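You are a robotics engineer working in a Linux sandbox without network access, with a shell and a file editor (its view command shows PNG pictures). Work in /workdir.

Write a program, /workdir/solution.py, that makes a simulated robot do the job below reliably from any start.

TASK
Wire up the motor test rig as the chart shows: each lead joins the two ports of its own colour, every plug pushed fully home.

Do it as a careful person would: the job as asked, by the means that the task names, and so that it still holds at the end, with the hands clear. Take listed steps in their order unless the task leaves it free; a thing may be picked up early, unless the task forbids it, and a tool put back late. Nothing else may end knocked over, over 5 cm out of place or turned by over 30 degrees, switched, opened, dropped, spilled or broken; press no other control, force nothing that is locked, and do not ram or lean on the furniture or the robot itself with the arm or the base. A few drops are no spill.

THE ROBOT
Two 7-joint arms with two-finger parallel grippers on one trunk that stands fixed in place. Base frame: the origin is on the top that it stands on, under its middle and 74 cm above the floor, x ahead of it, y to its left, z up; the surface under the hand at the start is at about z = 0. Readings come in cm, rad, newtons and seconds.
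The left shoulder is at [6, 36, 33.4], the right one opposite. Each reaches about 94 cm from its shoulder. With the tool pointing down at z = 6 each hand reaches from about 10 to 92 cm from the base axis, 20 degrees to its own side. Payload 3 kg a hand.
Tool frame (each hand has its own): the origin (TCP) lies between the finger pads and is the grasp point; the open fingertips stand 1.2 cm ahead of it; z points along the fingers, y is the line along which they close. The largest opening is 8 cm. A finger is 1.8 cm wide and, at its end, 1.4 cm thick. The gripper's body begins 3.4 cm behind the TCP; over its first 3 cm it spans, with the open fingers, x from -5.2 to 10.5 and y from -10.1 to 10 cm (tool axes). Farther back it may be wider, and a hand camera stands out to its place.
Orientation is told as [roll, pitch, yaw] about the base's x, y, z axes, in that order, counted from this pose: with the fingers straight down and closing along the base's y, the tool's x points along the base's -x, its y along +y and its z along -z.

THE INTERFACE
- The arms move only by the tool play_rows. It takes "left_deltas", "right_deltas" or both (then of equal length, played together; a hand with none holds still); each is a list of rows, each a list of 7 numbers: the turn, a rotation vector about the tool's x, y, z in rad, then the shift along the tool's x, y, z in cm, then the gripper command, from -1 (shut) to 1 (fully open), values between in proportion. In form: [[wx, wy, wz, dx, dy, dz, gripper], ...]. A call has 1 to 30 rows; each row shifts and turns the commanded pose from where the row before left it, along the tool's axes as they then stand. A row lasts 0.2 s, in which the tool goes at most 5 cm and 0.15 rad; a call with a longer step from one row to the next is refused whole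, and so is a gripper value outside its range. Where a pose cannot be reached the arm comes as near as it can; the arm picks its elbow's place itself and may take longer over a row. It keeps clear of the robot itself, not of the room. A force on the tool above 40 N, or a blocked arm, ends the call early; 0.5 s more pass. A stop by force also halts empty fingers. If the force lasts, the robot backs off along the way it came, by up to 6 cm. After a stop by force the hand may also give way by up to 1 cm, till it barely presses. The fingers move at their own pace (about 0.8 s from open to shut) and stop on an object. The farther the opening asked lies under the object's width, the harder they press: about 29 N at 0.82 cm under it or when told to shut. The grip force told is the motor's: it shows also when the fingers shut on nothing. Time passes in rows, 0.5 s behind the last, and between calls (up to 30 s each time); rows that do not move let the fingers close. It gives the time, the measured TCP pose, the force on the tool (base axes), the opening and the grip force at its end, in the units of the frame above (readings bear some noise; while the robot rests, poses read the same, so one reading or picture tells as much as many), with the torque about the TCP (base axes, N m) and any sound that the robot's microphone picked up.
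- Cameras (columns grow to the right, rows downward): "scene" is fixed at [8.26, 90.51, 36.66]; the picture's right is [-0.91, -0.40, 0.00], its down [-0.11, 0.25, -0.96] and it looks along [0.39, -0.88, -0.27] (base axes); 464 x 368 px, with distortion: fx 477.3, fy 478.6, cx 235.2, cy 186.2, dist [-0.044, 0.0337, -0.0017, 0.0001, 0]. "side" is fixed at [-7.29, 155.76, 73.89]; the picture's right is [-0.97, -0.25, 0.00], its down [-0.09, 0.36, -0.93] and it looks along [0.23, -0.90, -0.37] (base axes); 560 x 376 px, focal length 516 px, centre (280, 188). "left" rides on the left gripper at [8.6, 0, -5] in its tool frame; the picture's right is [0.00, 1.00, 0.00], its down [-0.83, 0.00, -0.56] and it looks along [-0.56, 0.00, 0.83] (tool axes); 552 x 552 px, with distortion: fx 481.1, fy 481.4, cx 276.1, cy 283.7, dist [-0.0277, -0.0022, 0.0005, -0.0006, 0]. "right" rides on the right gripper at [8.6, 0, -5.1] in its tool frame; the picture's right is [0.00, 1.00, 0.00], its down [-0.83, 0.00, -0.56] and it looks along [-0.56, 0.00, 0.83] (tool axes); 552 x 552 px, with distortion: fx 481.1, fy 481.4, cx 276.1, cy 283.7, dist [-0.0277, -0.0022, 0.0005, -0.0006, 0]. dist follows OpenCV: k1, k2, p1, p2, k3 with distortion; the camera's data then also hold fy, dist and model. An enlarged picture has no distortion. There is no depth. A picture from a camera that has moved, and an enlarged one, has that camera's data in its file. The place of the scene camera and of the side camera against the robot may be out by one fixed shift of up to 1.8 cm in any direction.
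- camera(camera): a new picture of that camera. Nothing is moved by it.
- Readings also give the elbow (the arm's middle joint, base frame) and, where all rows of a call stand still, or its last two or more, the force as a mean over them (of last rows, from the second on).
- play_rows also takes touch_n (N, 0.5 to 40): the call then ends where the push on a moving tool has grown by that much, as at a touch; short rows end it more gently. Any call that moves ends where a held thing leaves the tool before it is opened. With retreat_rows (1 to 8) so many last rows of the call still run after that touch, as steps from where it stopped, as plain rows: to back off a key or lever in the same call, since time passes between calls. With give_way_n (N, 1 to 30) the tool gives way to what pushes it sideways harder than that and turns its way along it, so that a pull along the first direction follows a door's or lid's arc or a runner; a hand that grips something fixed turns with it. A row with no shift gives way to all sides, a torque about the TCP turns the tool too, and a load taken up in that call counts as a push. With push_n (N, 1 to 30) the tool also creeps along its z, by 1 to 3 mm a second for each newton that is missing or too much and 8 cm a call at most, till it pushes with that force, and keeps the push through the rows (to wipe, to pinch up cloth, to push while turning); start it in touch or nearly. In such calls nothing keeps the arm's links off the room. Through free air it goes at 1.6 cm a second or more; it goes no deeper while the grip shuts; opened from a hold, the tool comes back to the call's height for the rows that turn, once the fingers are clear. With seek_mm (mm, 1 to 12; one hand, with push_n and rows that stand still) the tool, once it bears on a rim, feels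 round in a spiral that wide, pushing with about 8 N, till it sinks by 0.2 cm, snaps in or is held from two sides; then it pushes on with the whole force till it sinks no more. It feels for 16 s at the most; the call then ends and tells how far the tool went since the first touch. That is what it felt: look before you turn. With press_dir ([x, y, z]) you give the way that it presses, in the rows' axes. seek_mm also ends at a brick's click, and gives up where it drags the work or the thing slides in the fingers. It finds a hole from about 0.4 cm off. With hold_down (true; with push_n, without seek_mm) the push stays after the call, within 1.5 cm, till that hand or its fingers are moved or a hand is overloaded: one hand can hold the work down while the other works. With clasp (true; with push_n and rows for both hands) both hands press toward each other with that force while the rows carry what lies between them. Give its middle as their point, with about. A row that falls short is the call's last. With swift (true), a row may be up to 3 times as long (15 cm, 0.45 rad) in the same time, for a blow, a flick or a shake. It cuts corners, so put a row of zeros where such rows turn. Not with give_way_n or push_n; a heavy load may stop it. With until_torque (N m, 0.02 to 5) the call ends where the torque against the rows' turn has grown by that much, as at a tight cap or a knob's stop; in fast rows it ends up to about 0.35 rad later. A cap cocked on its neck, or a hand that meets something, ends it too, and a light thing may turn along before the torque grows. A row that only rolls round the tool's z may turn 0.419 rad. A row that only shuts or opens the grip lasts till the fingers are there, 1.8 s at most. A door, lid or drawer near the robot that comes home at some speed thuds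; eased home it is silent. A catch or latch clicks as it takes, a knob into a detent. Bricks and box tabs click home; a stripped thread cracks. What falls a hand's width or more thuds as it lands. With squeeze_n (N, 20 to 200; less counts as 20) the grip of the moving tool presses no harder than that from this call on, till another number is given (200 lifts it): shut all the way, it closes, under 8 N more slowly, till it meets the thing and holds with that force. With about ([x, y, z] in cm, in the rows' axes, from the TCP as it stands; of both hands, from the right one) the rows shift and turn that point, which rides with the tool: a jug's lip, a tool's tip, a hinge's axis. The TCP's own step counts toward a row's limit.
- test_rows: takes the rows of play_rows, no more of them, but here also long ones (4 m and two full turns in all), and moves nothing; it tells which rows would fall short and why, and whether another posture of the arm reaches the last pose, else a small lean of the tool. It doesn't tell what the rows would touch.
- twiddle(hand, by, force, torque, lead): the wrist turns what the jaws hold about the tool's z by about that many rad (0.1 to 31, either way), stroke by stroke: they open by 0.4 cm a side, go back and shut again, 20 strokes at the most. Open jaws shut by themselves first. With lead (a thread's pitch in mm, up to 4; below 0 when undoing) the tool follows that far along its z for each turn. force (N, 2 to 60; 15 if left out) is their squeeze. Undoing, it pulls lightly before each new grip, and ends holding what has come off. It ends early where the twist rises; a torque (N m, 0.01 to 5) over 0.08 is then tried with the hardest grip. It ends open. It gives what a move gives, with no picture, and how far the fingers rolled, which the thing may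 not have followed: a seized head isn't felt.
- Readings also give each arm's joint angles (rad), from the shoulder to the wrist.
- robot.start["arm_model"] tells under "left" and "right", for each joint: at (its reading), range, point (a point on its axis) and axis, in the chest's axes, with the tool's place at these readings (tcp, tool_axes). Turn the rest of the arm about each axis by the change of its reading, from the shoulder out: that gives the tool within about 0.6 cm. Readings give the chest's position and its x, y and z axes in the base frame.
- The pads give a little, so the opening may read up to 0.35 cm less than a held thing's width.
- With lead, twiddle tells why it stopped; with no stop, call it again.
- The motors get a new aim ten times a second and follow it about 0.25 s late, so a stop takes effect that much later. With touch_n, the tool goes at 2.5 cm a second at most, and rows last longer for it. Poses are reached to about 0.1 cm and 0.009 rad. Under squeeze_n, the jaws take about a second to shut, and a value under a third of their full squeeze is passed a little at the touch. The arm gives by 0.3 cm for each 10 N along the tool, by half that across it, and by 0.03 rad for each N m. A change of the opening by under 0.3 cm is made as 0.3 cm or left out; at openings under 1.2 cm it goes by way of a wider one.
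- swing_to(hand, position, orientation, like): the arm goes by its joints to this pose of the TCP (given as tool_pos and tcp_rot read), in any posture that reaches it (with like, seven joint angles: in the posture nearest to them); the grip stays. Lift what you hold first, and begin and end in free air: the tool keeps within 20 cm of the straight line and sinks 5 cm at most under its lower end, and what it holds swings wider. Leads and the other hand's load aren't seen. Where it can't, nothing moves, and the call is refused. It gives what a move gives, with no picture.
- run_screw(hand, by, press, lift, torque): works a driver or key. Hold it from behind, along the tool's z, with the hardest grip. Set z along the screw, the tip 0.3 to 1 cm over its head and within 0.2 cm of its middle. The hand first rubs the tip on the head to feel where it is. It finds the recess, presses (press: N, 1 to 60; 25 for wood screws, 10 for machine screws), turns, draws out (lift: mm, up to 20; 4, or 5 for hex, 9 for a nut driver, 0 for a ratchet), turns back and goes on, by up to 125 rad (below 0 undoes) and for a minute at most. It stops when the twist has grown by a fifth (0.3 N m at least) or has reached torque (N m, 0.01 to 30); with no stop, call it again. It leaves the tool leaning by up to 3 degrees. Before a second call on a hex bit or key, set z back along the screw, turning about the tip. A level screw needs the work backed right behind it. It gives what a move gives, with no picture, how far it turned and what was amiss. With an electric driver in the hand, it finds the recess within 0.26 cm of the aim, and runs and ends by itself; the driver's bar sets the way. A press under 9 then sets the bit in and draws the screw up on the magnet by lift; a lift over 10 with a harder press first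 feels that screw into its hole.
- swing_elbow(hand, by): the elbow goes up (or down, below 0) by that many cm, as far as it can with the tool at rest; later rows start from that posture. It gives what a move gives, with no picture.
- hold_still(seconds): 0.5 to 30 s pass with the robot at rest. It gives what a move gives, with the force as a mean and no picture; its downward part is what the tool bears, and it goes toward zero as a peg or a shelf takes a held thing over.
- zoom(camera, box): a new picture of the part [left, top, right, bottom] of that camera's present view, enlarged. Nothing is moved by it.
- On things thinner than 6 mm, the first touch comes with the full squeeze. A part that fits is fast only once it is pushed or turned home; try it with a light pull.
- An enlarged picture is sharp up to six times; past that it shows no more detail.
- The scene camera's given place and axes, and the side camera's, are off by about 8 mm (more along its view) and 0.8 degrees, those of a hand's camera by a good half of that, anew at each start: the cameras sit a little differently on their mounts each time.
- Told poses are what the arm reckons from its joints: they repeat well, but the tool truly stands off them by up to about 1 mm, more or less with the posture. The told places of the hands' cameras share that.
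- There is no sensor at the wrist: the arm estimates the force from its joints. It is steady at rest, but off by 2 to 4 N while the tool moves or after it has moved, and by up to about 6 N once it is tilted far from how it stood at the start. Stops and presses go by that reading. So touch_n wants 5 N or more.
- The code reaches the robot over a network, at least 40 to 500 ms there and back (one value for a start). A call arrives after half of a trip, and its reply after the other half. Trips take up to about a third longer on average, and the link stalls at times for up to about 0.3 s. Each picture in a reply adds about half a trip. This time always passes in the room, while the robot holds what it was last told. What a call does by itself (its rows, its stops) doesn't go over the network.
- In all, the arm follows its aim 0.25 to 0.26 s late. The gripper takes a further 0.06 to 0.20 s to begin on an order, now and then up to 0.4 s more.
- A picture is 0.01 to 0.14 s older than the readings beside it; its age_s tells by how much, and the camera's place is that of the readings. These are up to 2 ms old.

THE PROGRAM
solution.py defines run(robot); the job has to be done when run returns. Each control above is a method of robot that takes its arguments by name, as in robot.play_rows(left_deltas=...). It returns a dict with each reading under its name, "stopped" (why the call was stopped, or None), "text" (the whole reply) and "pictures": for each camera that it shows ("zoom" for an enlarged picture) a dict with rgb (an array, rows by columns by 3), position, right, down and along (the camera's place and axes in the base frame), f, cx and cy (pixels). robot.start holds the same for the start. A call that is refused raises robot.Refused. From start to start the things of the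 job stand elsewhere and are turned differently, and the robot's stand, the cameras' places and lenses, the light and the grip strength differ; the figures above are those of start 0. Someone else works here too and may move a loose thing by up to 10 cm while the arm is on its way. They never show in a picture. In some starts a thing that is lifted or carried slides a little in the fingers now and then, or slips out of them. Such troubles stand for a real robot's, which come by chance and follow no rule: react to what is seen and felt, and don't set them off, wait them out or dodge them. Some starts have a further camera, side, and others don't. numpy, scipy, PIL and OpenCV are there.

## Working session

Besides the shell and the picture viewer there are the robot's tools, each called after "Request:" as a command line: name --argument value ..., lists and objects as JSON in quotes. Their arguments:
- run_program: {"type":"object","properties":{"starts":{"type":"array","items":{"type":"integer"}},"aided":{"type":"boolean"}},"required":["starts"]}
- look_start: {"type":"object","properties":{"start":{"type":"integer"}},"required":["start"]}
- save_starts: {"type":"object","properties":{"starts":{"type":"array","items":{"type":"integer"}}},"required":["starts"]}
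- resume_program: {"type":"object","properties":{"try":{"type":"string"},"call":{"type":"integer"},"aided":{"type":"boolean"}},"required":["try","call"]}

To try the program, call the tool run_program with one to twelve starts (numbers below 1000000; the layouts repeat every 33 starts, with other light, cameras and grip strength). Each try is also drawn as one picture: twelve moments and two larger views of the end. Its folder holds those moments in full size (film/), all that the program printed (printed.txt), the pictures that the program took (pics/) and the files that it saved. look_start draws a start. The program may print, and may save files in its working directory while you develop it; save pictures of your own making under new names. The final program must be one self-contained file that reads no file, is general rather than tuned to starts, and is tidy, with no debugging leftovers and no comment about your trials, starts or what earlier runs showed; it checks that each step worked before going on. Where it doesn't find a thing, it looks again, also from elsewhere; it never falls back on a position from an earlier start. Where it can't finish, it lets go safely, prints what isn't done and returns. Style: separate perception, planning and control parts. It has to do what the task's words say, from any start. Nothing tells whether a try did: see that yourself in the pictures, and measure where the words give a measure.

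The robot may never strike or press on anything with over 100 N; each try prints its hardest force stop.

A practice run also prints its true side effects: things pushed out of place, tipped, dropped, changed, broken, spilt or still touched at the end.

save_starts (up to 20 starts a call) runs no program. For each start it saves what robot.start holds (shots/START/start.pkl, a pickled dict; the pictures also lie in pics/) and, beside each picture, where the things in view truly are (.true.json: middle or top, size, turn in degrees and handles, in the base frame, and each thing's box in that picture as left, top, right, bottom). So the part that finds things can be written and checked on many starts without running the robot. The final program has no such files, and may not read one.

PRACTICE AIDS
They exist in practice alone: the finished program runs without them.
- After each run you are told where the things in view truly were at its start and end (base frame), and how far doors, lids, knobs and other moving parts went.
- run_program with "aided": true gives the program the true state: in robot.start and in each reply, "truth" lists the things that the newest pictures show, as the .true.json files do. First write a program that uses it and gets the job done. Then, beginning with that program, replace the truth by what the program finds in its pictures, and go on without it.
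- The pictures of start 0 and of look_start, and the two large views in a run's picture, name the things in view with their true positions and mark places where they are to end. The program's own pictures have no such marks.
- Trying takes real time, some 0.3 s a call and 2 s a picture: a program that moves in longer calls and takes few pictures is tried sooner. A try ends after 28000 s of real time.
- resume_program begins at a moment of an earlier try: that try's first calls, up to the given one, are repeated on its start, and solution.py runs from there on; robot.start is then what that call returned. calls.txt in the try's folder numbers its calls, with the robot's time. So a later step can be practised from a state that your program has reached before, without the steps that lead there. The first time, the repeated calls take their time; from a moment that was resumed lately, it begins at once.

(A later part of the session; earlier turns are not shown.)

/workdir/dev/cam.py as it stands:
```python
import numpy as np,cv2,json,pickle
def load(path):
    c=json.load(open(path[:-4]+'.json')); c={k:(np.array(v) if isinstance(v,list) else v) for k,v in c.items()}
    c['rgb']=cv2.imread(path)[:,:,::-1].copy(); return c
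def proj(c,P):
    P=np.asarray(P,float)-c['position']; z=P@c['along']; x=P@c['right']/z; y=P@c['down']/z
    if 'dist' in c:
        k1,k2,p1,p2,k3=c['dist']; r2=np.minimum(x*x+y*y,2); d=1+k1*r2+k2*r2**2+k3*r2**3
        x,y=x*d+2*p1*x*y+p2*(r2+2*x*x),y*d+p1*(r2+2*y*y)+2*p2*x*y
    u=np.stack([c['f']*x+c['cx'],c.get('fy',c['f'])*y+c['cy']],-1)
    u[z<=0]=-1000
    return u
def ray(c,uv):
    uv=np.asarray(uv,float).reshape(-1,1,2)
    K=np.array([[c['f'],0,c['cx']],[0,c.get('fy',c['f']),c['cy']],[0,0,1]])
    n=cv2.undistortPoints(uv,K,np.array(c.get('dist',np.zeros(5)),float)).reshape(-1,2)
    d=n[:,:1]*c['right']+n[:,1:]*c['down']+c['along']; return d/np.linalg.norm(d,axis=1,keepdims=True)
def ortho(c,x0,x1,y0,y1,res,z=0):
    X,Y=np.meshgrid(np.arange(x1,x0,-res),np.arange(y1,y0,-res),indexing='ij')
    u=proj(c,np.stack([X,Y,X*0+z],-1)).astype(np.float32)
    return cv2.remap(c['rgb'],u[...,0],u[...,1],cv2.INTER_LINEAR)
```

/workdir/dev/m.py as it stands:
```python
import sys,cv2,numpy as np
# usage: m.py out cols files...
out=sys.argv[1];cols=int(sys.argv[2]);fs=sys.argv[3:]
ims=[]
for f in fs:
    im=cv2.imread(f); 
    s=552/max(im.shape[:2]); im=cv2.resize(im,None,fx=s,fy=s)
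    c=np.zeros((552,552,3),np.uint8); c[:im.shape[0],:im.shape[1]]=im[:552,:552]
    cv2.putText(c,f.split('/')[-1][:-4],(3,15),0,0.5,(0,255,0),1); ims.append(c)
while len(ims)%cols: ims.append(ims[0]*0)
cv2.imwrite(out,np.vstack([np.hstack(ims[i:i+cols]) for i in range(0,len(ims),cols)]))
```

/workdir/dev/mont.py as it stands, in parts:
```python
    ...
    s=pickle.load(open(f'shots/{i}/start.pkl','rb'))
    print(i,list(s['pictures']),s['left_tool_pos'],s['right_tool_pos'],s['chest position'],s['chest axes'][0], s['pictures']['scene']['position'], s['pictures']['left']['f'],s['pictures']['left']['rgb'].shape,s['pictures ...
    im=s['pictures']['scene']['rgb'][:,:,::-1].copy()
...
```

View /workdir/dev/a.png

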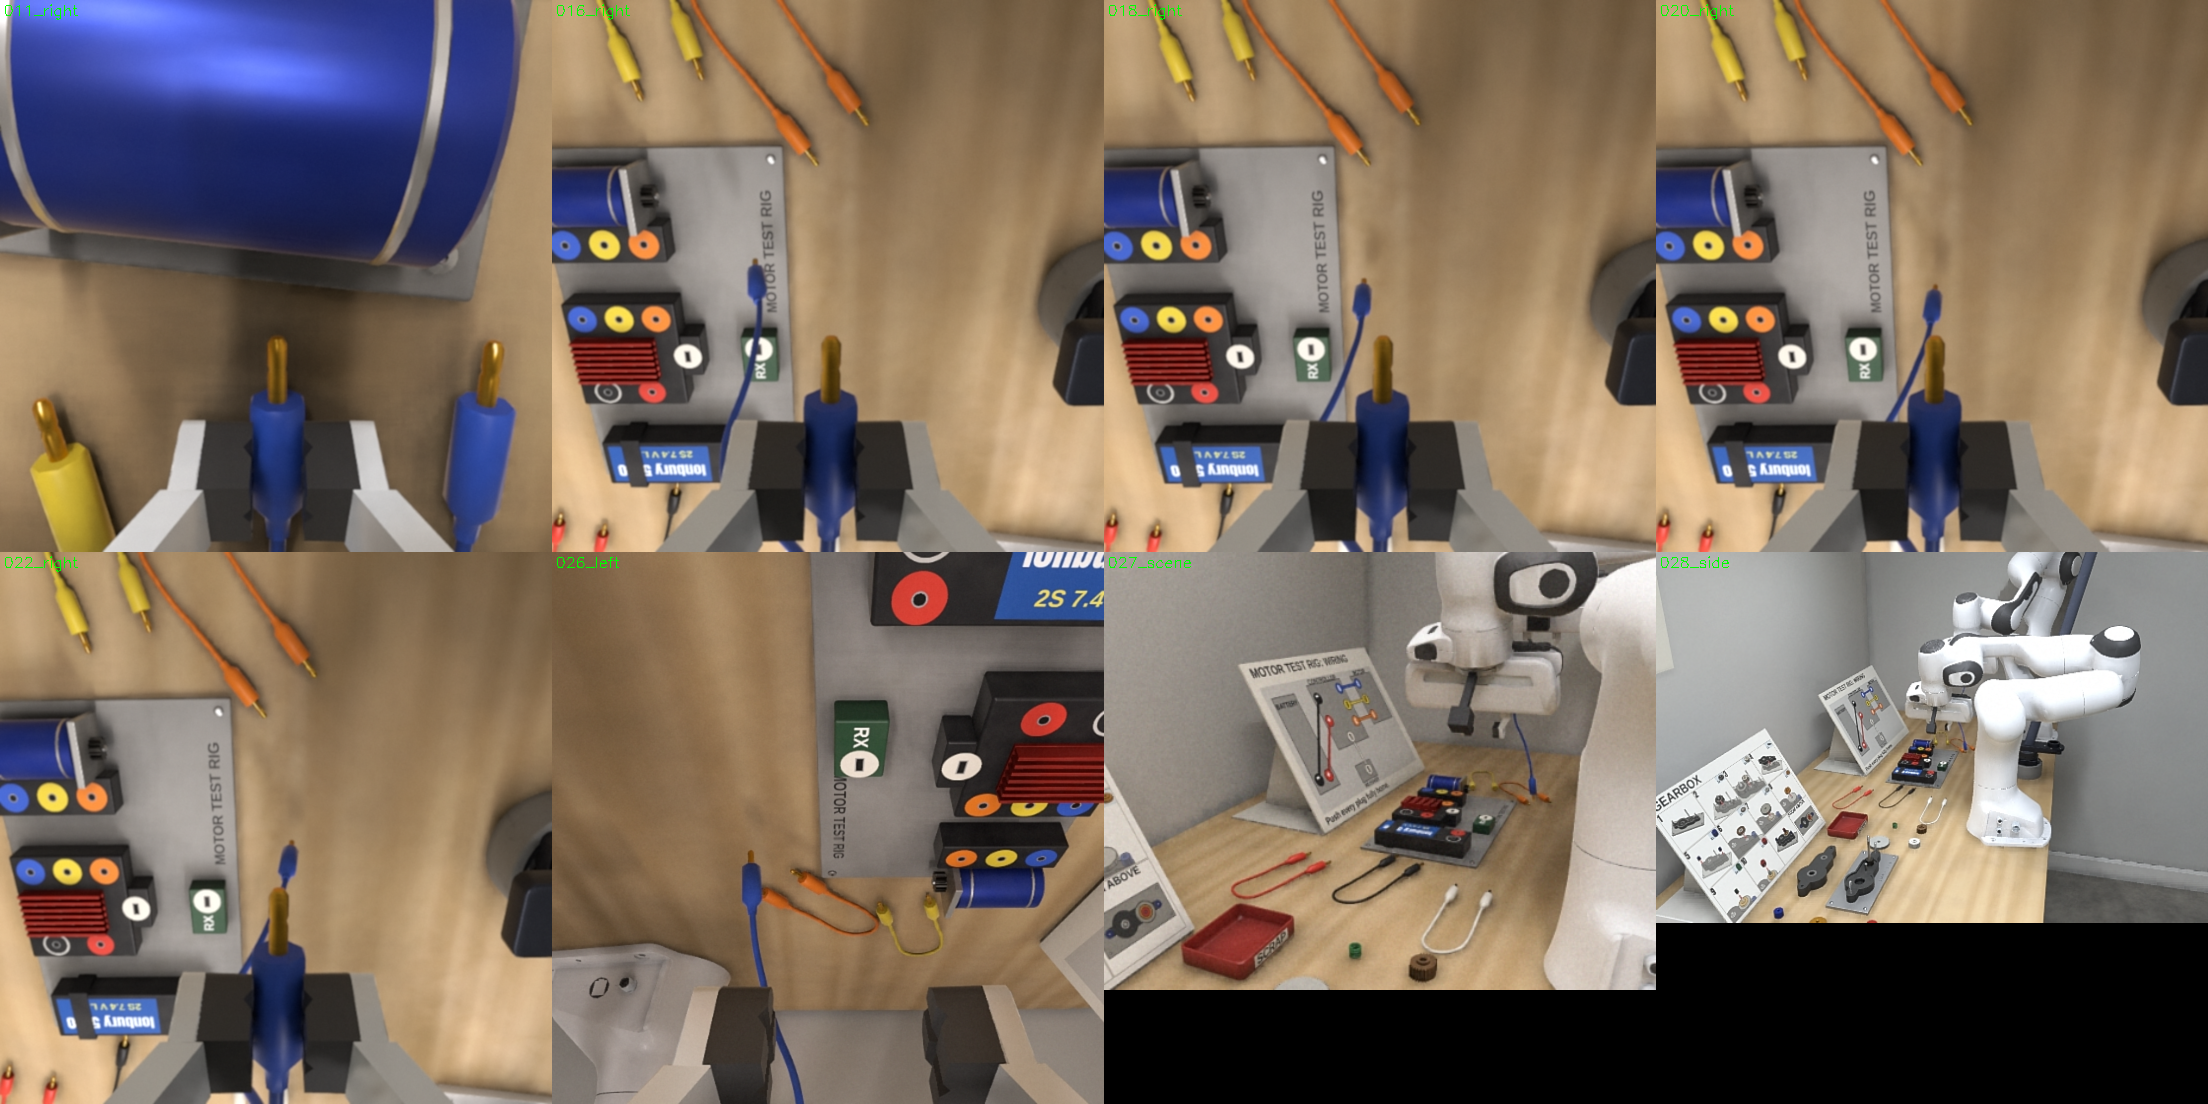

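```bash
cd /workdir; python3 - <<'E'
import sys; sys.path.insert(0,'/workdir/dev')
from cam import *
ims=[]
col={'red':(0,0,255),'black':(0,0,0),'blue':(255,0,0),'yellow':(0,255,255),'orange':(0,140,255),'white':(255,255,255)}
for i in range(33):
    s=pickle.load(open(f'/workdir/shots/{i}/start.pkl','rb'))
    im=ortho(s['pictures']['scene'],-5,70,-45,55,0.25)[:,:,::-1].copy()
    T={}
    for c in ('scene','side','left','right'):
        for t in json.load(open(f'shots/{i}/pics/000_{c}.true.json'))['things']: T[(t['name'],tuple(t['centre']))]=t
    f=lambda p:(int((55-p[1])*4),int((70-p[0])*4))
    for t in T.values():
        if 'lead' in t['name']: cv2.polylines(im,[np.array([f(p) for p in t['corners']])],True,col[t['name'].split()[0]],1)
        elif 'plug' in t['name']: cv2.circle(im,f(t['centre']),3,col[t['name'].split()[0]],-1)
        else: print(i,t)
    cv2.putText(im,str(i),(5,20),0,0.7,(0,255,0),2)
    ims.append(im)
while len(ims)<35: ims.append(ims[0]*0)
cv2.imwrite('/workdir/dev/a.png',np.vstack([np.hstack(ims[i:i+5]) for i in range(0,20,5)]))
cv2.imwrite('/workdir/dev/b.png',np.vstack([np.hstack(ims[i:i+5]) for i in range(20,35,5)]))
E
```

```text
12 {'name': 'wiring chart', 'centre': [58.5, 2.8, 13.3], 'size': [42.0, 19.3, 26.5], 'yaw': -94.0, 'tilt': 0, 'foot_top_z': [0.0, 26.5], 'box': [305, -4, 563, 299]}
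```

View /workdir/dev/a.png

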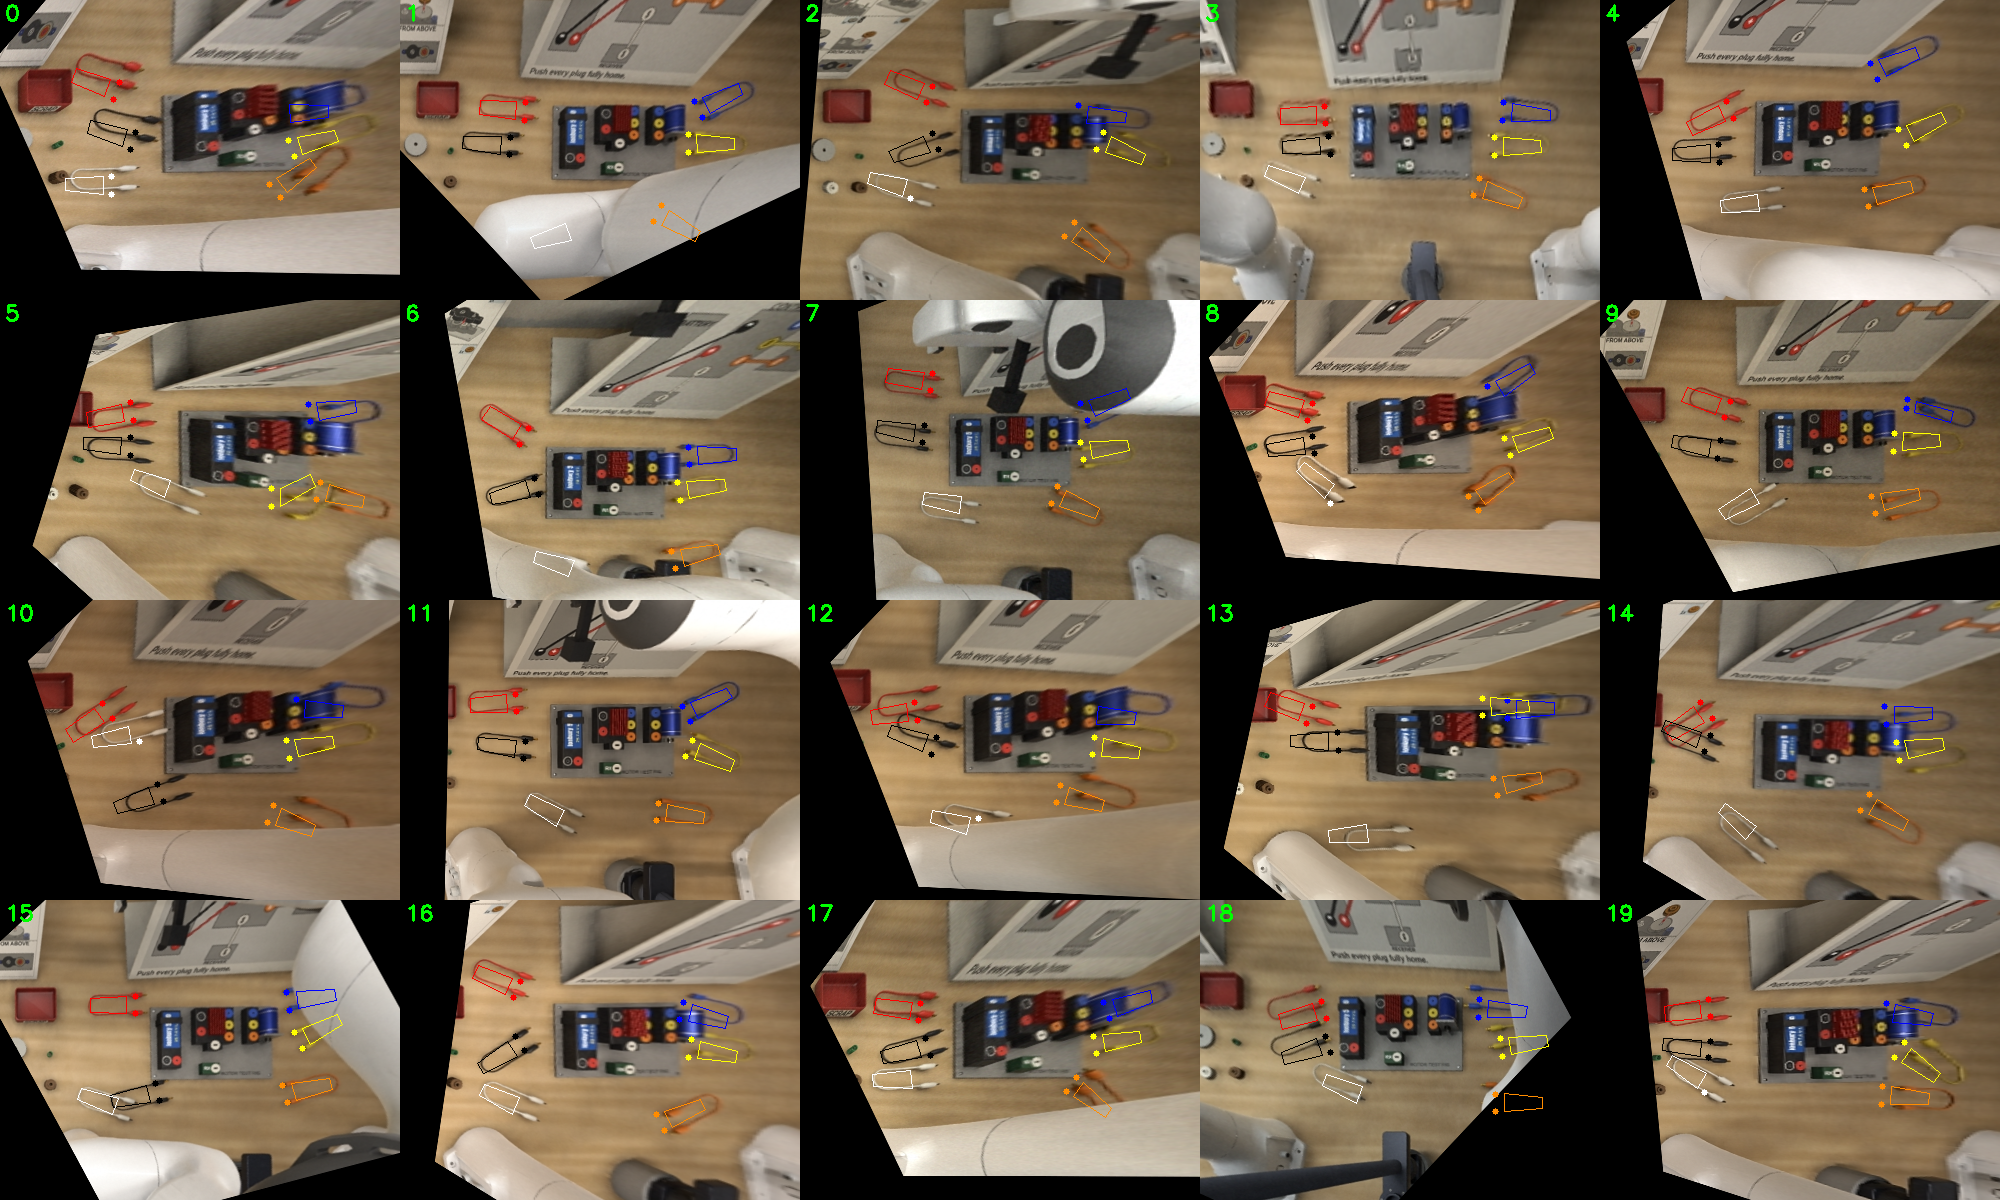

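View /workdir/dev/b.png

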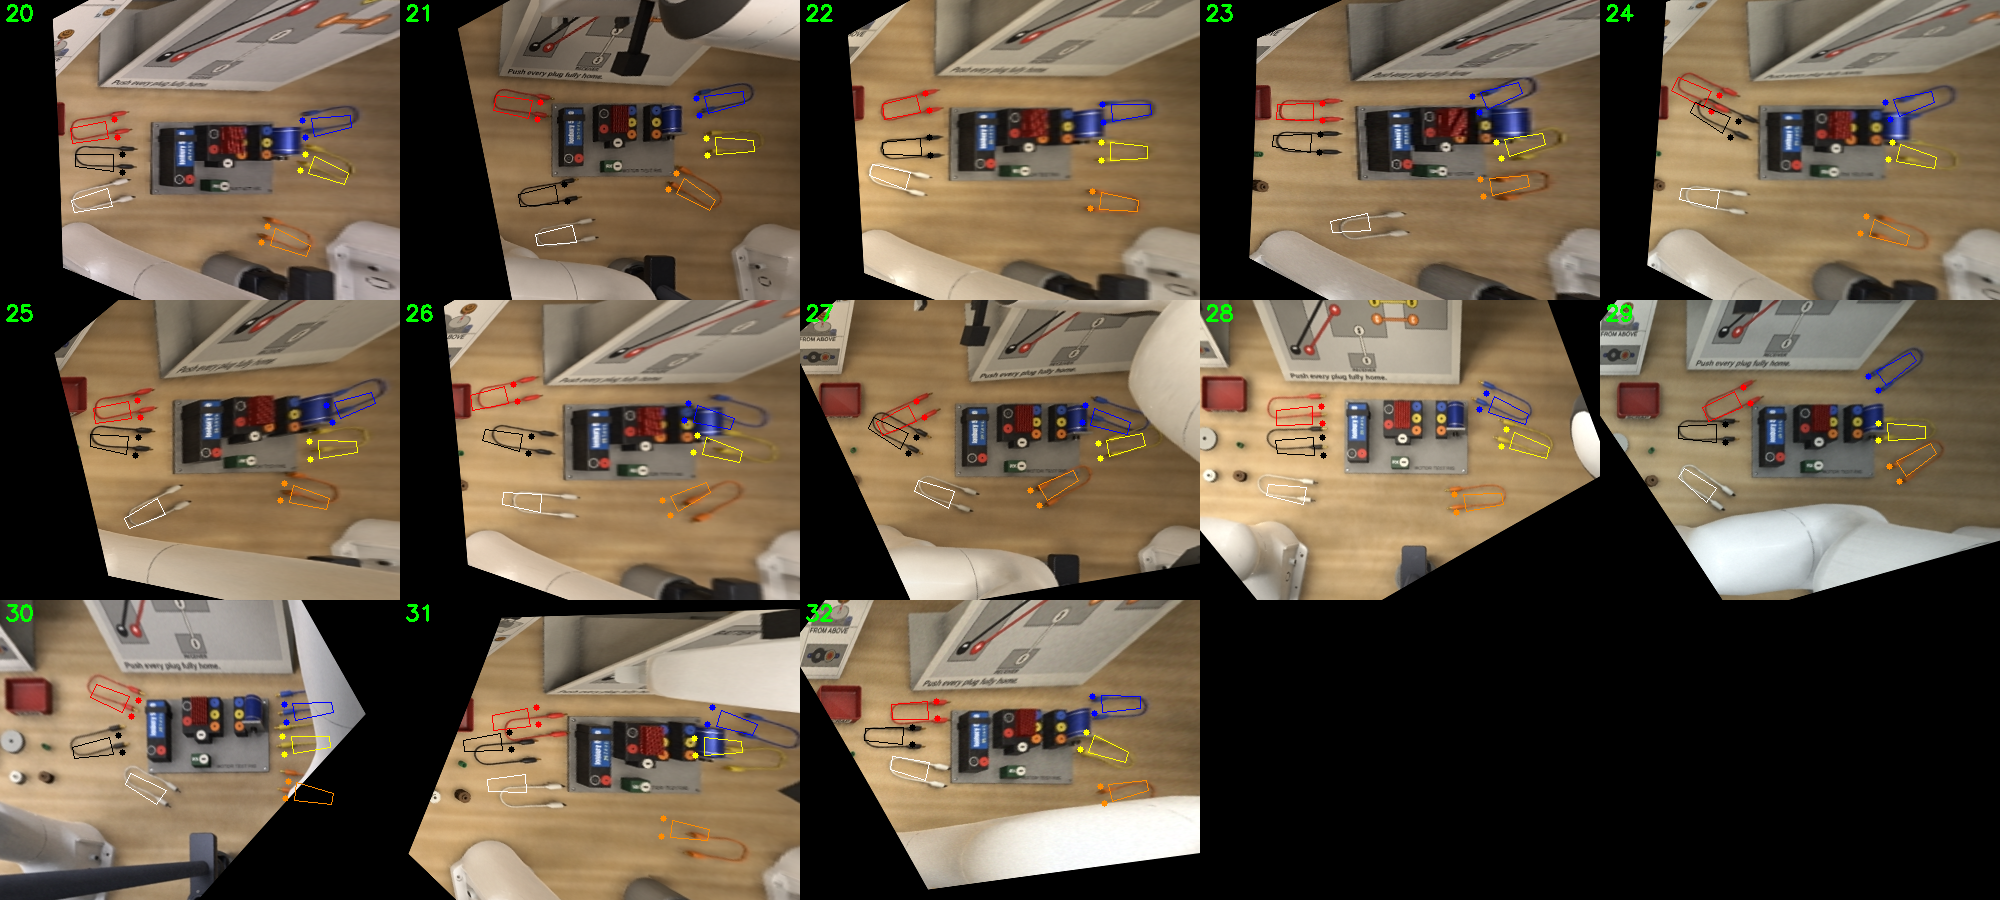

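```bash
cd /workdir; ls; ls dev runs; cat dev/lib1.py; cat dev/last.sh; cat dev/cam.py
```

```text
dev
pics
runs
shots
solution.py
start0
dev:
a.png
b.png
ba0.pkl
ba0.py
base.py
cam.py
kin0.py
last.sh
lib1.py
m.py
m0.png
m1.png
m2.png
mont.py

runs:
002_start1
004_start0
005_start0
006_start0
007_start0
008_start0
009_start0
import numpy as np, cv2, pickle, time
from scipy.spatial.transform import Rotation as Rot
np.set_printoptions(precision=2,suppress=True,linewidth=160)
UP=np.array([0.,0,1]); FLIP=np.diag([-1.,1,-1]); D=np.pi/180
def unit(v): v=np.array(v,float); return v/np.linalg.norm(v)
def rotm(axis,ang):
    x,y,z=axis; K=np.array([[0,-z,y],[z,0,-x],[-y,x,0]]); return np.eye(3)+np.sin(ang)*K+(1-np.cos(ang))*K@K
def axes(pose): return Rot.from_euler('xyz',pose[3:6]).as_matrix()@FLIP
def mkpose(p,R,yaw):
    e=Rot.from_matrix(R@FLIP).as_euler('xyz'); e[2]+=2*np.pi*np.round((yaw-e[2])/(2*np.pi)); return np.r_[p,e]
def P(x,y,z,yaw=0,pitch=0,roll=0): return np.array([x,y,z,roll*D,pitch*D,yaw*D])
def grip(w): return float(np.clip(w/4-1,-1,1))
class Kin:
    def __init__(k,s,n):
        m=s['arm_model'][n]; c=np.array(s['chest position']); C=np.array(s['chest axes']).T
        k.at=np.array(m['at']);k.pt=np.array(m['point'])@C.T+c;k.ax=np.array(m['axis'])@C.T;k.ax/=np.linalg.norm(k.ax,axis=1)[:,None];k.tcp=C@m['tcp']+c;k.R=C@np.array(m['tool_axes']).T;k.rng=np.array(m['range'])
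    def fk(k,q):
        R=np.eye(3);t=np.zeros(3);Pp=[];A=[]
        for i in range(7):
            Pp.append(R@k.pt[i]+t);A.append(R@k.ax[i]); Ri=rotm(k.ax[i],q[i]-k.at[i])
            t=t+R@(k.pt[i]-Ri@k.pt[i]);R=R@Ri
        return R@k.tcp+t,R@k.R,np.array(Pp),np.array(A)
    def step(k,q,p,R):
        for it in range(3):
            pp,RR,Pp,A=k.fk(q)
            J=np.vstack([np.cross(A,pp-Pp).T/100,A.T]); e=np.r_[(p-pp)/100,Rot.from_matrix(R@RR.T).as_rotvec()]
            q=q+J.T@np.linalg.solve(J@J.T+1e-5*np.eye(6),e)
        return q
class Rig:
    def __init__(s,robot):
        s.r=robot; s.last=robot.start; s.yaw={'left':0,'right':0}; s.g={n:(1.0 if s.last[n+'_grip_width']>7 else -1.0 if s.last[n+'_grasp_force']>5 else grip(s.last[n+'_grip_width'])) for n in s.yaw}
        s.yaw={'left':-1.5,'right':1.5}
        s.yaw={n:s.pose(n)[5] for n in s.yaw}
    def pose(s,n):
        v=np.r_[s.last[n+'_tool_pos'],s.last[n+'_tcp_rot']]; v[5]+=2*np.pi*np.round((s.yaw[n]-v[5])/(2*np.pi)); return v
    def take(s,r):
        s.last=r; s.yaw={n:s.pose(n)[5] for n in s.yaw}; return r
    def rows(s,goals,step=3.,rstep=.12):
        n=1
        for h,g in goals.items():
            d=g-s.pose(h); n=max(n,int(np.ceil(np.linalg.norm(d[:3])/step)),int(np.ceil(np.linalg.norm(d[3:])/rstep)))
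        out={};path={}
        for h,g in goals.items():
            ps=np.linspace(s.pose(h),g,n+1); Rs=[axes(p) for p in ps]; path[h]=ps
            out[h+'_deltas']=[[*map(float,Rot.from_matrix(Rs[i].T@Rs[i+1]).as_rotvec()),*map(float,Rs[i].T@(ps[i+1,:3]-ps[i,:3])),s.g[h]] for i in range(n)]
        return out,path,n
    def go(s,goals,step=3.,rstep=.12,say='',**kw):
        out,path,n=s.rows(goals,step,rstep)
        for i in range(0,n,30):
            for h in goals: s.yaw[h]=path[h][min(i+30,n)][5]
            r=s.take(s.r.play_rows(**{k:v[i:i+30] for k,v in out.items()},**kw))
            if r['stopped']: break
        for h,g in goals.items():
            e=s.pose(h)-g
            print(f"{say} {h} t={r['t']} {s.pose(h)[:3]} {s.pose(h)[3:]/D} F={r[h+'_ft_force']} w={r[h+'_grip_width']} q={np.array(r[h+'_joint angles'])}", 'SHORT '+str(e) if np.linalg.norm(e[:3])>.4 or np.linalg.norm(e[3:])>.03 else '', s.extra(r))
        return r
    def extra(s,r): return ' | '.join(r['text'].split('chest axes')[1].split('\n')[1:])
    def fingers(s,h,w,**kw):
        s.g[h]=grip(w); r=s.take(s.r.play_rows(**{h+'_deltas':[[0,0,0,0,0,0,s.g[h]]]},**kw)); print('grip',h,r[h+'_grip_width'],r[h+'_grasp_force'],s.extra(r)); return r
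    def truth(s,cam,name):
        r=s.r.camera(camera=cam); T=[t for t in (r['truth']['things'] if isinstance(r['truth'],dict) else r['truth']) if t['name']==name]; print(T); return T
#!/bin/bash
# last.sh cols [first n]
d=$(ls -dt /workdir/runs/* | head -1); echo $d
cat $d/printed.txt | cut -c1-420
python3 /workdir/dev/m.py /workdir/dev/a.png ${1:-3} $(ls $d/pics/*.png | grep -v 000_ | tail -${2:-12})
import numpy as np,cv2,json,pickle
def load(path):
    c=json.load(open(path[:-4]+'.json')); c={k:(np.array(v) if isinstance(v,list) else v) for k,v in c.items()}
    c['rgb']=cv2.imread(path)[:,:,::-1].copy(); return c
def proj(c,P):
    P=np.asarray(P,float)-c['position']; z=P@c['along']; x=P@c['right']/z; y=P@c['down']/z
    if 'dist' in c:
        k1,k2,p1,p2,k3=c['dist']; r2=np.minimum(x*x+y*y,2); d=1+k1*r2+k2*r2**2+k3*r2**3
        x,y=x*d+2*p1*x*y+p2*(r2+2*x*x),y*d+p1*(r2+2*y*y)+2*p2*x*y
    u=np.stack([c['f']*x+c['cx'],c.get('fy',c['f'])*y+c['cy']],-1)
    u[z<=0]=-1000
    return u
def ray(c,uv):
    uv=np.asarray(uv,float).reshape(-1,1,2)
    K=np.array([[c['f'],0,c['cx']],[0,c.get('fy',c['f']),c['cy']],[0,0,1]])
    n=cv2.undistortPoints(uv,K,np.array(c.get('dist',np.zeros(5)),float)).reshape(-1,2)
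    d=n[:,:1]*c['right']+n[:,1:]*c['down']+c['along']; return d/np.linalg.norm(d,axis=1,keepdims=True)
def ortho(c,x0,x1,y0,y1,res,z=0):
    X,Y=np.meshgrid(np.arange(x1,x0,-res),np.arange(y1,y0,-res),indexing='ij')
    u=proj(c,np.stack([X,Y,X*0+z],-1)).astype(np.float32)
    return cv2.remap(c['rgb'],u[...,0],u[...,1],cv2.INTER_LINEAR)
```

```bash
cd /workdir; cat solution.py | sed -n '/^def run/,$p'; ls shots/0 shots/0/pics; cat shots/0/pics/000_scene.true.json | head -120
```

```text
def run(robot):
    s=Rig(robot)
    s.fingers('right',3); s.fingers('left',3)
    s.go({'left':P(35,25,32,-90)})
    # blue plug, pointing +y
    c=np.array([39.4,-15.3,0.55]); a=np.array([-np.sin(6*D),np.cos(6*D),0]); yaw=-84
    g=c-0.2*a
    s.go({'right':P(40,-20,25,yaw,0)})
    s.go({'right':P(g[0],g[1],8,yaw,20)})
    th=20*D
    g=g-0.3*a
    s.go({'right':P(g[0],g[1],2.5,yaw,20)},step=2)
    s.go({'right':P(g[0],g[1],1.55,yaw,20)},step=.4,touch_n=8)
    s.fingers('right',0)
    robot.camera(camera='right')
    s.go({'right':P(g[0],g[1]-3,30,yaw,20)},step=2)
    s.go({'right':P(22,-9,28,90,10)},step=2)
    for i in range(4):
        s.truth('right','blue plug')
        robot.hold_still(seconds=.5)
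    s.go({'left':P(22,8,13,-90,-30)})
    s.truth('left','blue plug')
    robot.camera(camera='scene')
    robot.camera(camera='side')
shots/0:
pics
start.pkl

shots/0/pics:
000_left.json
000_left.png
000_left.true.json
000_right.json
000_right.png
000_right.true.json
000_scene.json
000_scene.png
000_scene.true.json
000_side.json
000_side.png
000_side.true.json
{"time_s": 0.0, "things": [{"name": "red lead", "centre": [49.9, 33.1, 0.3], "corners": [[46.0, 28.8, 0.6], [50.1, 27.3, 0.6], [52.9, 35.9, 0.2], [49.4, 37.2, 0.2]], "top_z": 0.6, "box": [107, 260, 170, 292]}, {"name": "red plug", "centre": [45.2, 26.7, 0.6], "size": [1.1, 1.1, 4.7], "yaw": 162.0, "tilt": 90, "foot_top_z": [0.0, 1.1], "box": [168, 259, 191, 271]}, {"name": "red plug", "centre": [49.3, 25.2, 0.6], "size": [1.1, 1.1, 4.7], "yaw": 162.0, "tilt": 90, "foot_top_z": [0.0, 1.1], "box": [152, 252, 175, 263]}, {"name": "black lead", "centre": [37.0, 29.1, 0.3], "corners": [[33.4, 24.5, 0.6], [37.6, 23.2, 0.6], [39.8, 32.5, 0.2], [36.6, 33.1, 0.2]], "top_z": 0.6, "box": [191, 264, 253, 296]}, {"name": "black plug", "centre": [32.7, 22.3, 0.6], "size": [1.1, 1.1, 4.7], "yaw": 165.0, "tilt": 90, "foot_top_z": [0.0, 1.1], "box": [250, 261, 269, 274]}, {"name": "black plug", "centre": [37.0, 21.1, 0.6], "size": [1.1, 1.1, 4.7], "yaw": 166.0, "tilt": 90, "foot_top_z": [0.0, 1.1], "box": [229, 254, 248, 266]}, {"name": "blue lead", "centre": [42.1, -22.8, 0.3], "corners": [[39.5, -17.6, 0.6], [40.7, -27.0, 0.2], [43.7, -27.0, 0.2], [43.9, -17.3, 0.6]], "top_z": 0.6, "box": [280, 184, 299, 190]}, {"name": "yellow lead", "centre": [35.1, -25.2, 0.3], "corners": [[31.4, -20.6, 0.6], [34.6, -29.5, 0.2], [37.3, -28.7, 0.2], [35.7, -19.4, 0.6]], "top_z": 0.6, "box": [307, 184, 328, 194]}, {"name": "yellow plug", "centre":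 [30.8, -18.5, 0.6], "size": [1.1, 1.1, 4.7], "yaw": -162.0, "tilt": 90, "foot_top_z": [0.0, 1.1], "box": [326, 194, 331, 201]}, {"name": "yellow plug", "centre": [35.0, -17.2, 0.6], "size": [1.1, 1.1, 4.7], "yaw": -162.0, "tilt": 90, "foot_top_z": [0.0, 1.1], "box": [307, 193, 312, 200]}, {"name": "orange lead", "centre": [27.0, -19.9, 0.3], "corners": [[21.9, -16.9, 0.6], [28.2, -24.0, 0.2], [30.4, -22.3, 0.2], [25.4, -14.2, 0.6]], "top_z": 0.6, "box": [331, 193, 364, 205]}, {"name": "orange plug", "centre": [20.6, -15.2, 0.6], "size": [1.1, 1.1, 4.7], "yaw": -140.0, "tilt": 90, "foot_top_z": [0.0, 1.1], "box": [364, 203, 376, 211]}, {"name": "orange plug", "centre": [24.0, -12.4, 0.6], "size": [1.1, 1.1, 4.7], "yaw": -140.0, "tilt": 90, "foot_top_z": [0.0, 1.1], "box": [346, 204, 358, 213]}, {"name": "white lead", "centre": [23.7, 34.5, 0.3], "corners": [[22.5, 38.6, 0.2], [21.5, 29.1, 0.6], [25.9, 29.1, 0.6], [25.4, 38.6, 0.2]], "top_z": 0.6, "box": [267, 292, 319, 339]}, {"name": "white plug", "centre": [21.5, 27.1, 0.6], "size": [1.2, 1.2, 4.2], "yaw": -129.0, "tilt": 90, "foot_top_z": [0.0, 1.2], "box": [315, 284, 327, 301]}, {"name": "white plug", "centre": [25.9, 27.1, 0.6], "size": [1.2, 1.2, 4.2], "yaw": -163.0, "tilt": 90, "foot_top_z": [0.0, 1.2], "box": [286, 278, 298, 294]}]}
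```

View /workdir/start0/pics/000_scene.png

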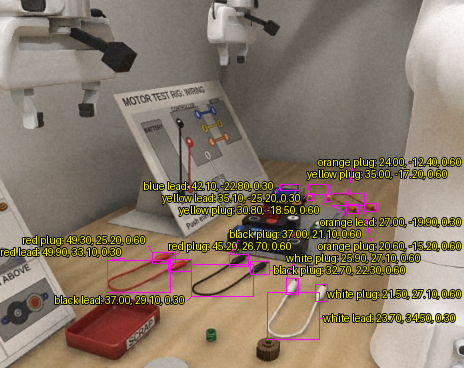

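```bash
cd /workdir; ls runs/004_start0/pics | grep png; python3 dev/m.py dev/a.png 3 runs/004_start0/pics/019_zoom.png runs/004_start0/pics/022_zoom.png $(ls runs/007_start0/pics/*.png | sed -n '5,8p'); cat dev/m.py
```

```text
000_left.png
000_right.png
000_scene.png
000_side.png
003_left.png
006_left.png
008_left.png
009_zoom.png
010_zoom.png
011_zoom.png
012_zoom.png
013_zoom.png
014_zoom.png
015_zoom.png
018_left.png
019_zoom.png
021_left.png
022_zoom.png
026_right.png
027_zoom.png
import sys,cv2,numpy as np
# usage: m.py out cols files...
out=sys.argv[1];cols=int(sys.argv[2]);fs=sys.argv[3:]
ims=[]
for f in fs:
    im=cv2.imread(f); 
    s=552/max(im.shape[:2]); im=cv2.resize(im,None,fx=s,fy=s)
    c=np.zeros((552,552,3),np.uint8); c[:im.shape[0],:im.shape[1]]=im[:552,:552]
    cv2.putText(c,f.split('/')[-1][:-4],(3,15),0,0.5,(0,255,0),1); ims.append(c)
while len(ims)%cols: ims.append(ims[0]*0)
cv2.imwrite(out,np.vstack([np.hstack(ims[i:i+cols]) for i in range(0,len(ims),cols)]))
```

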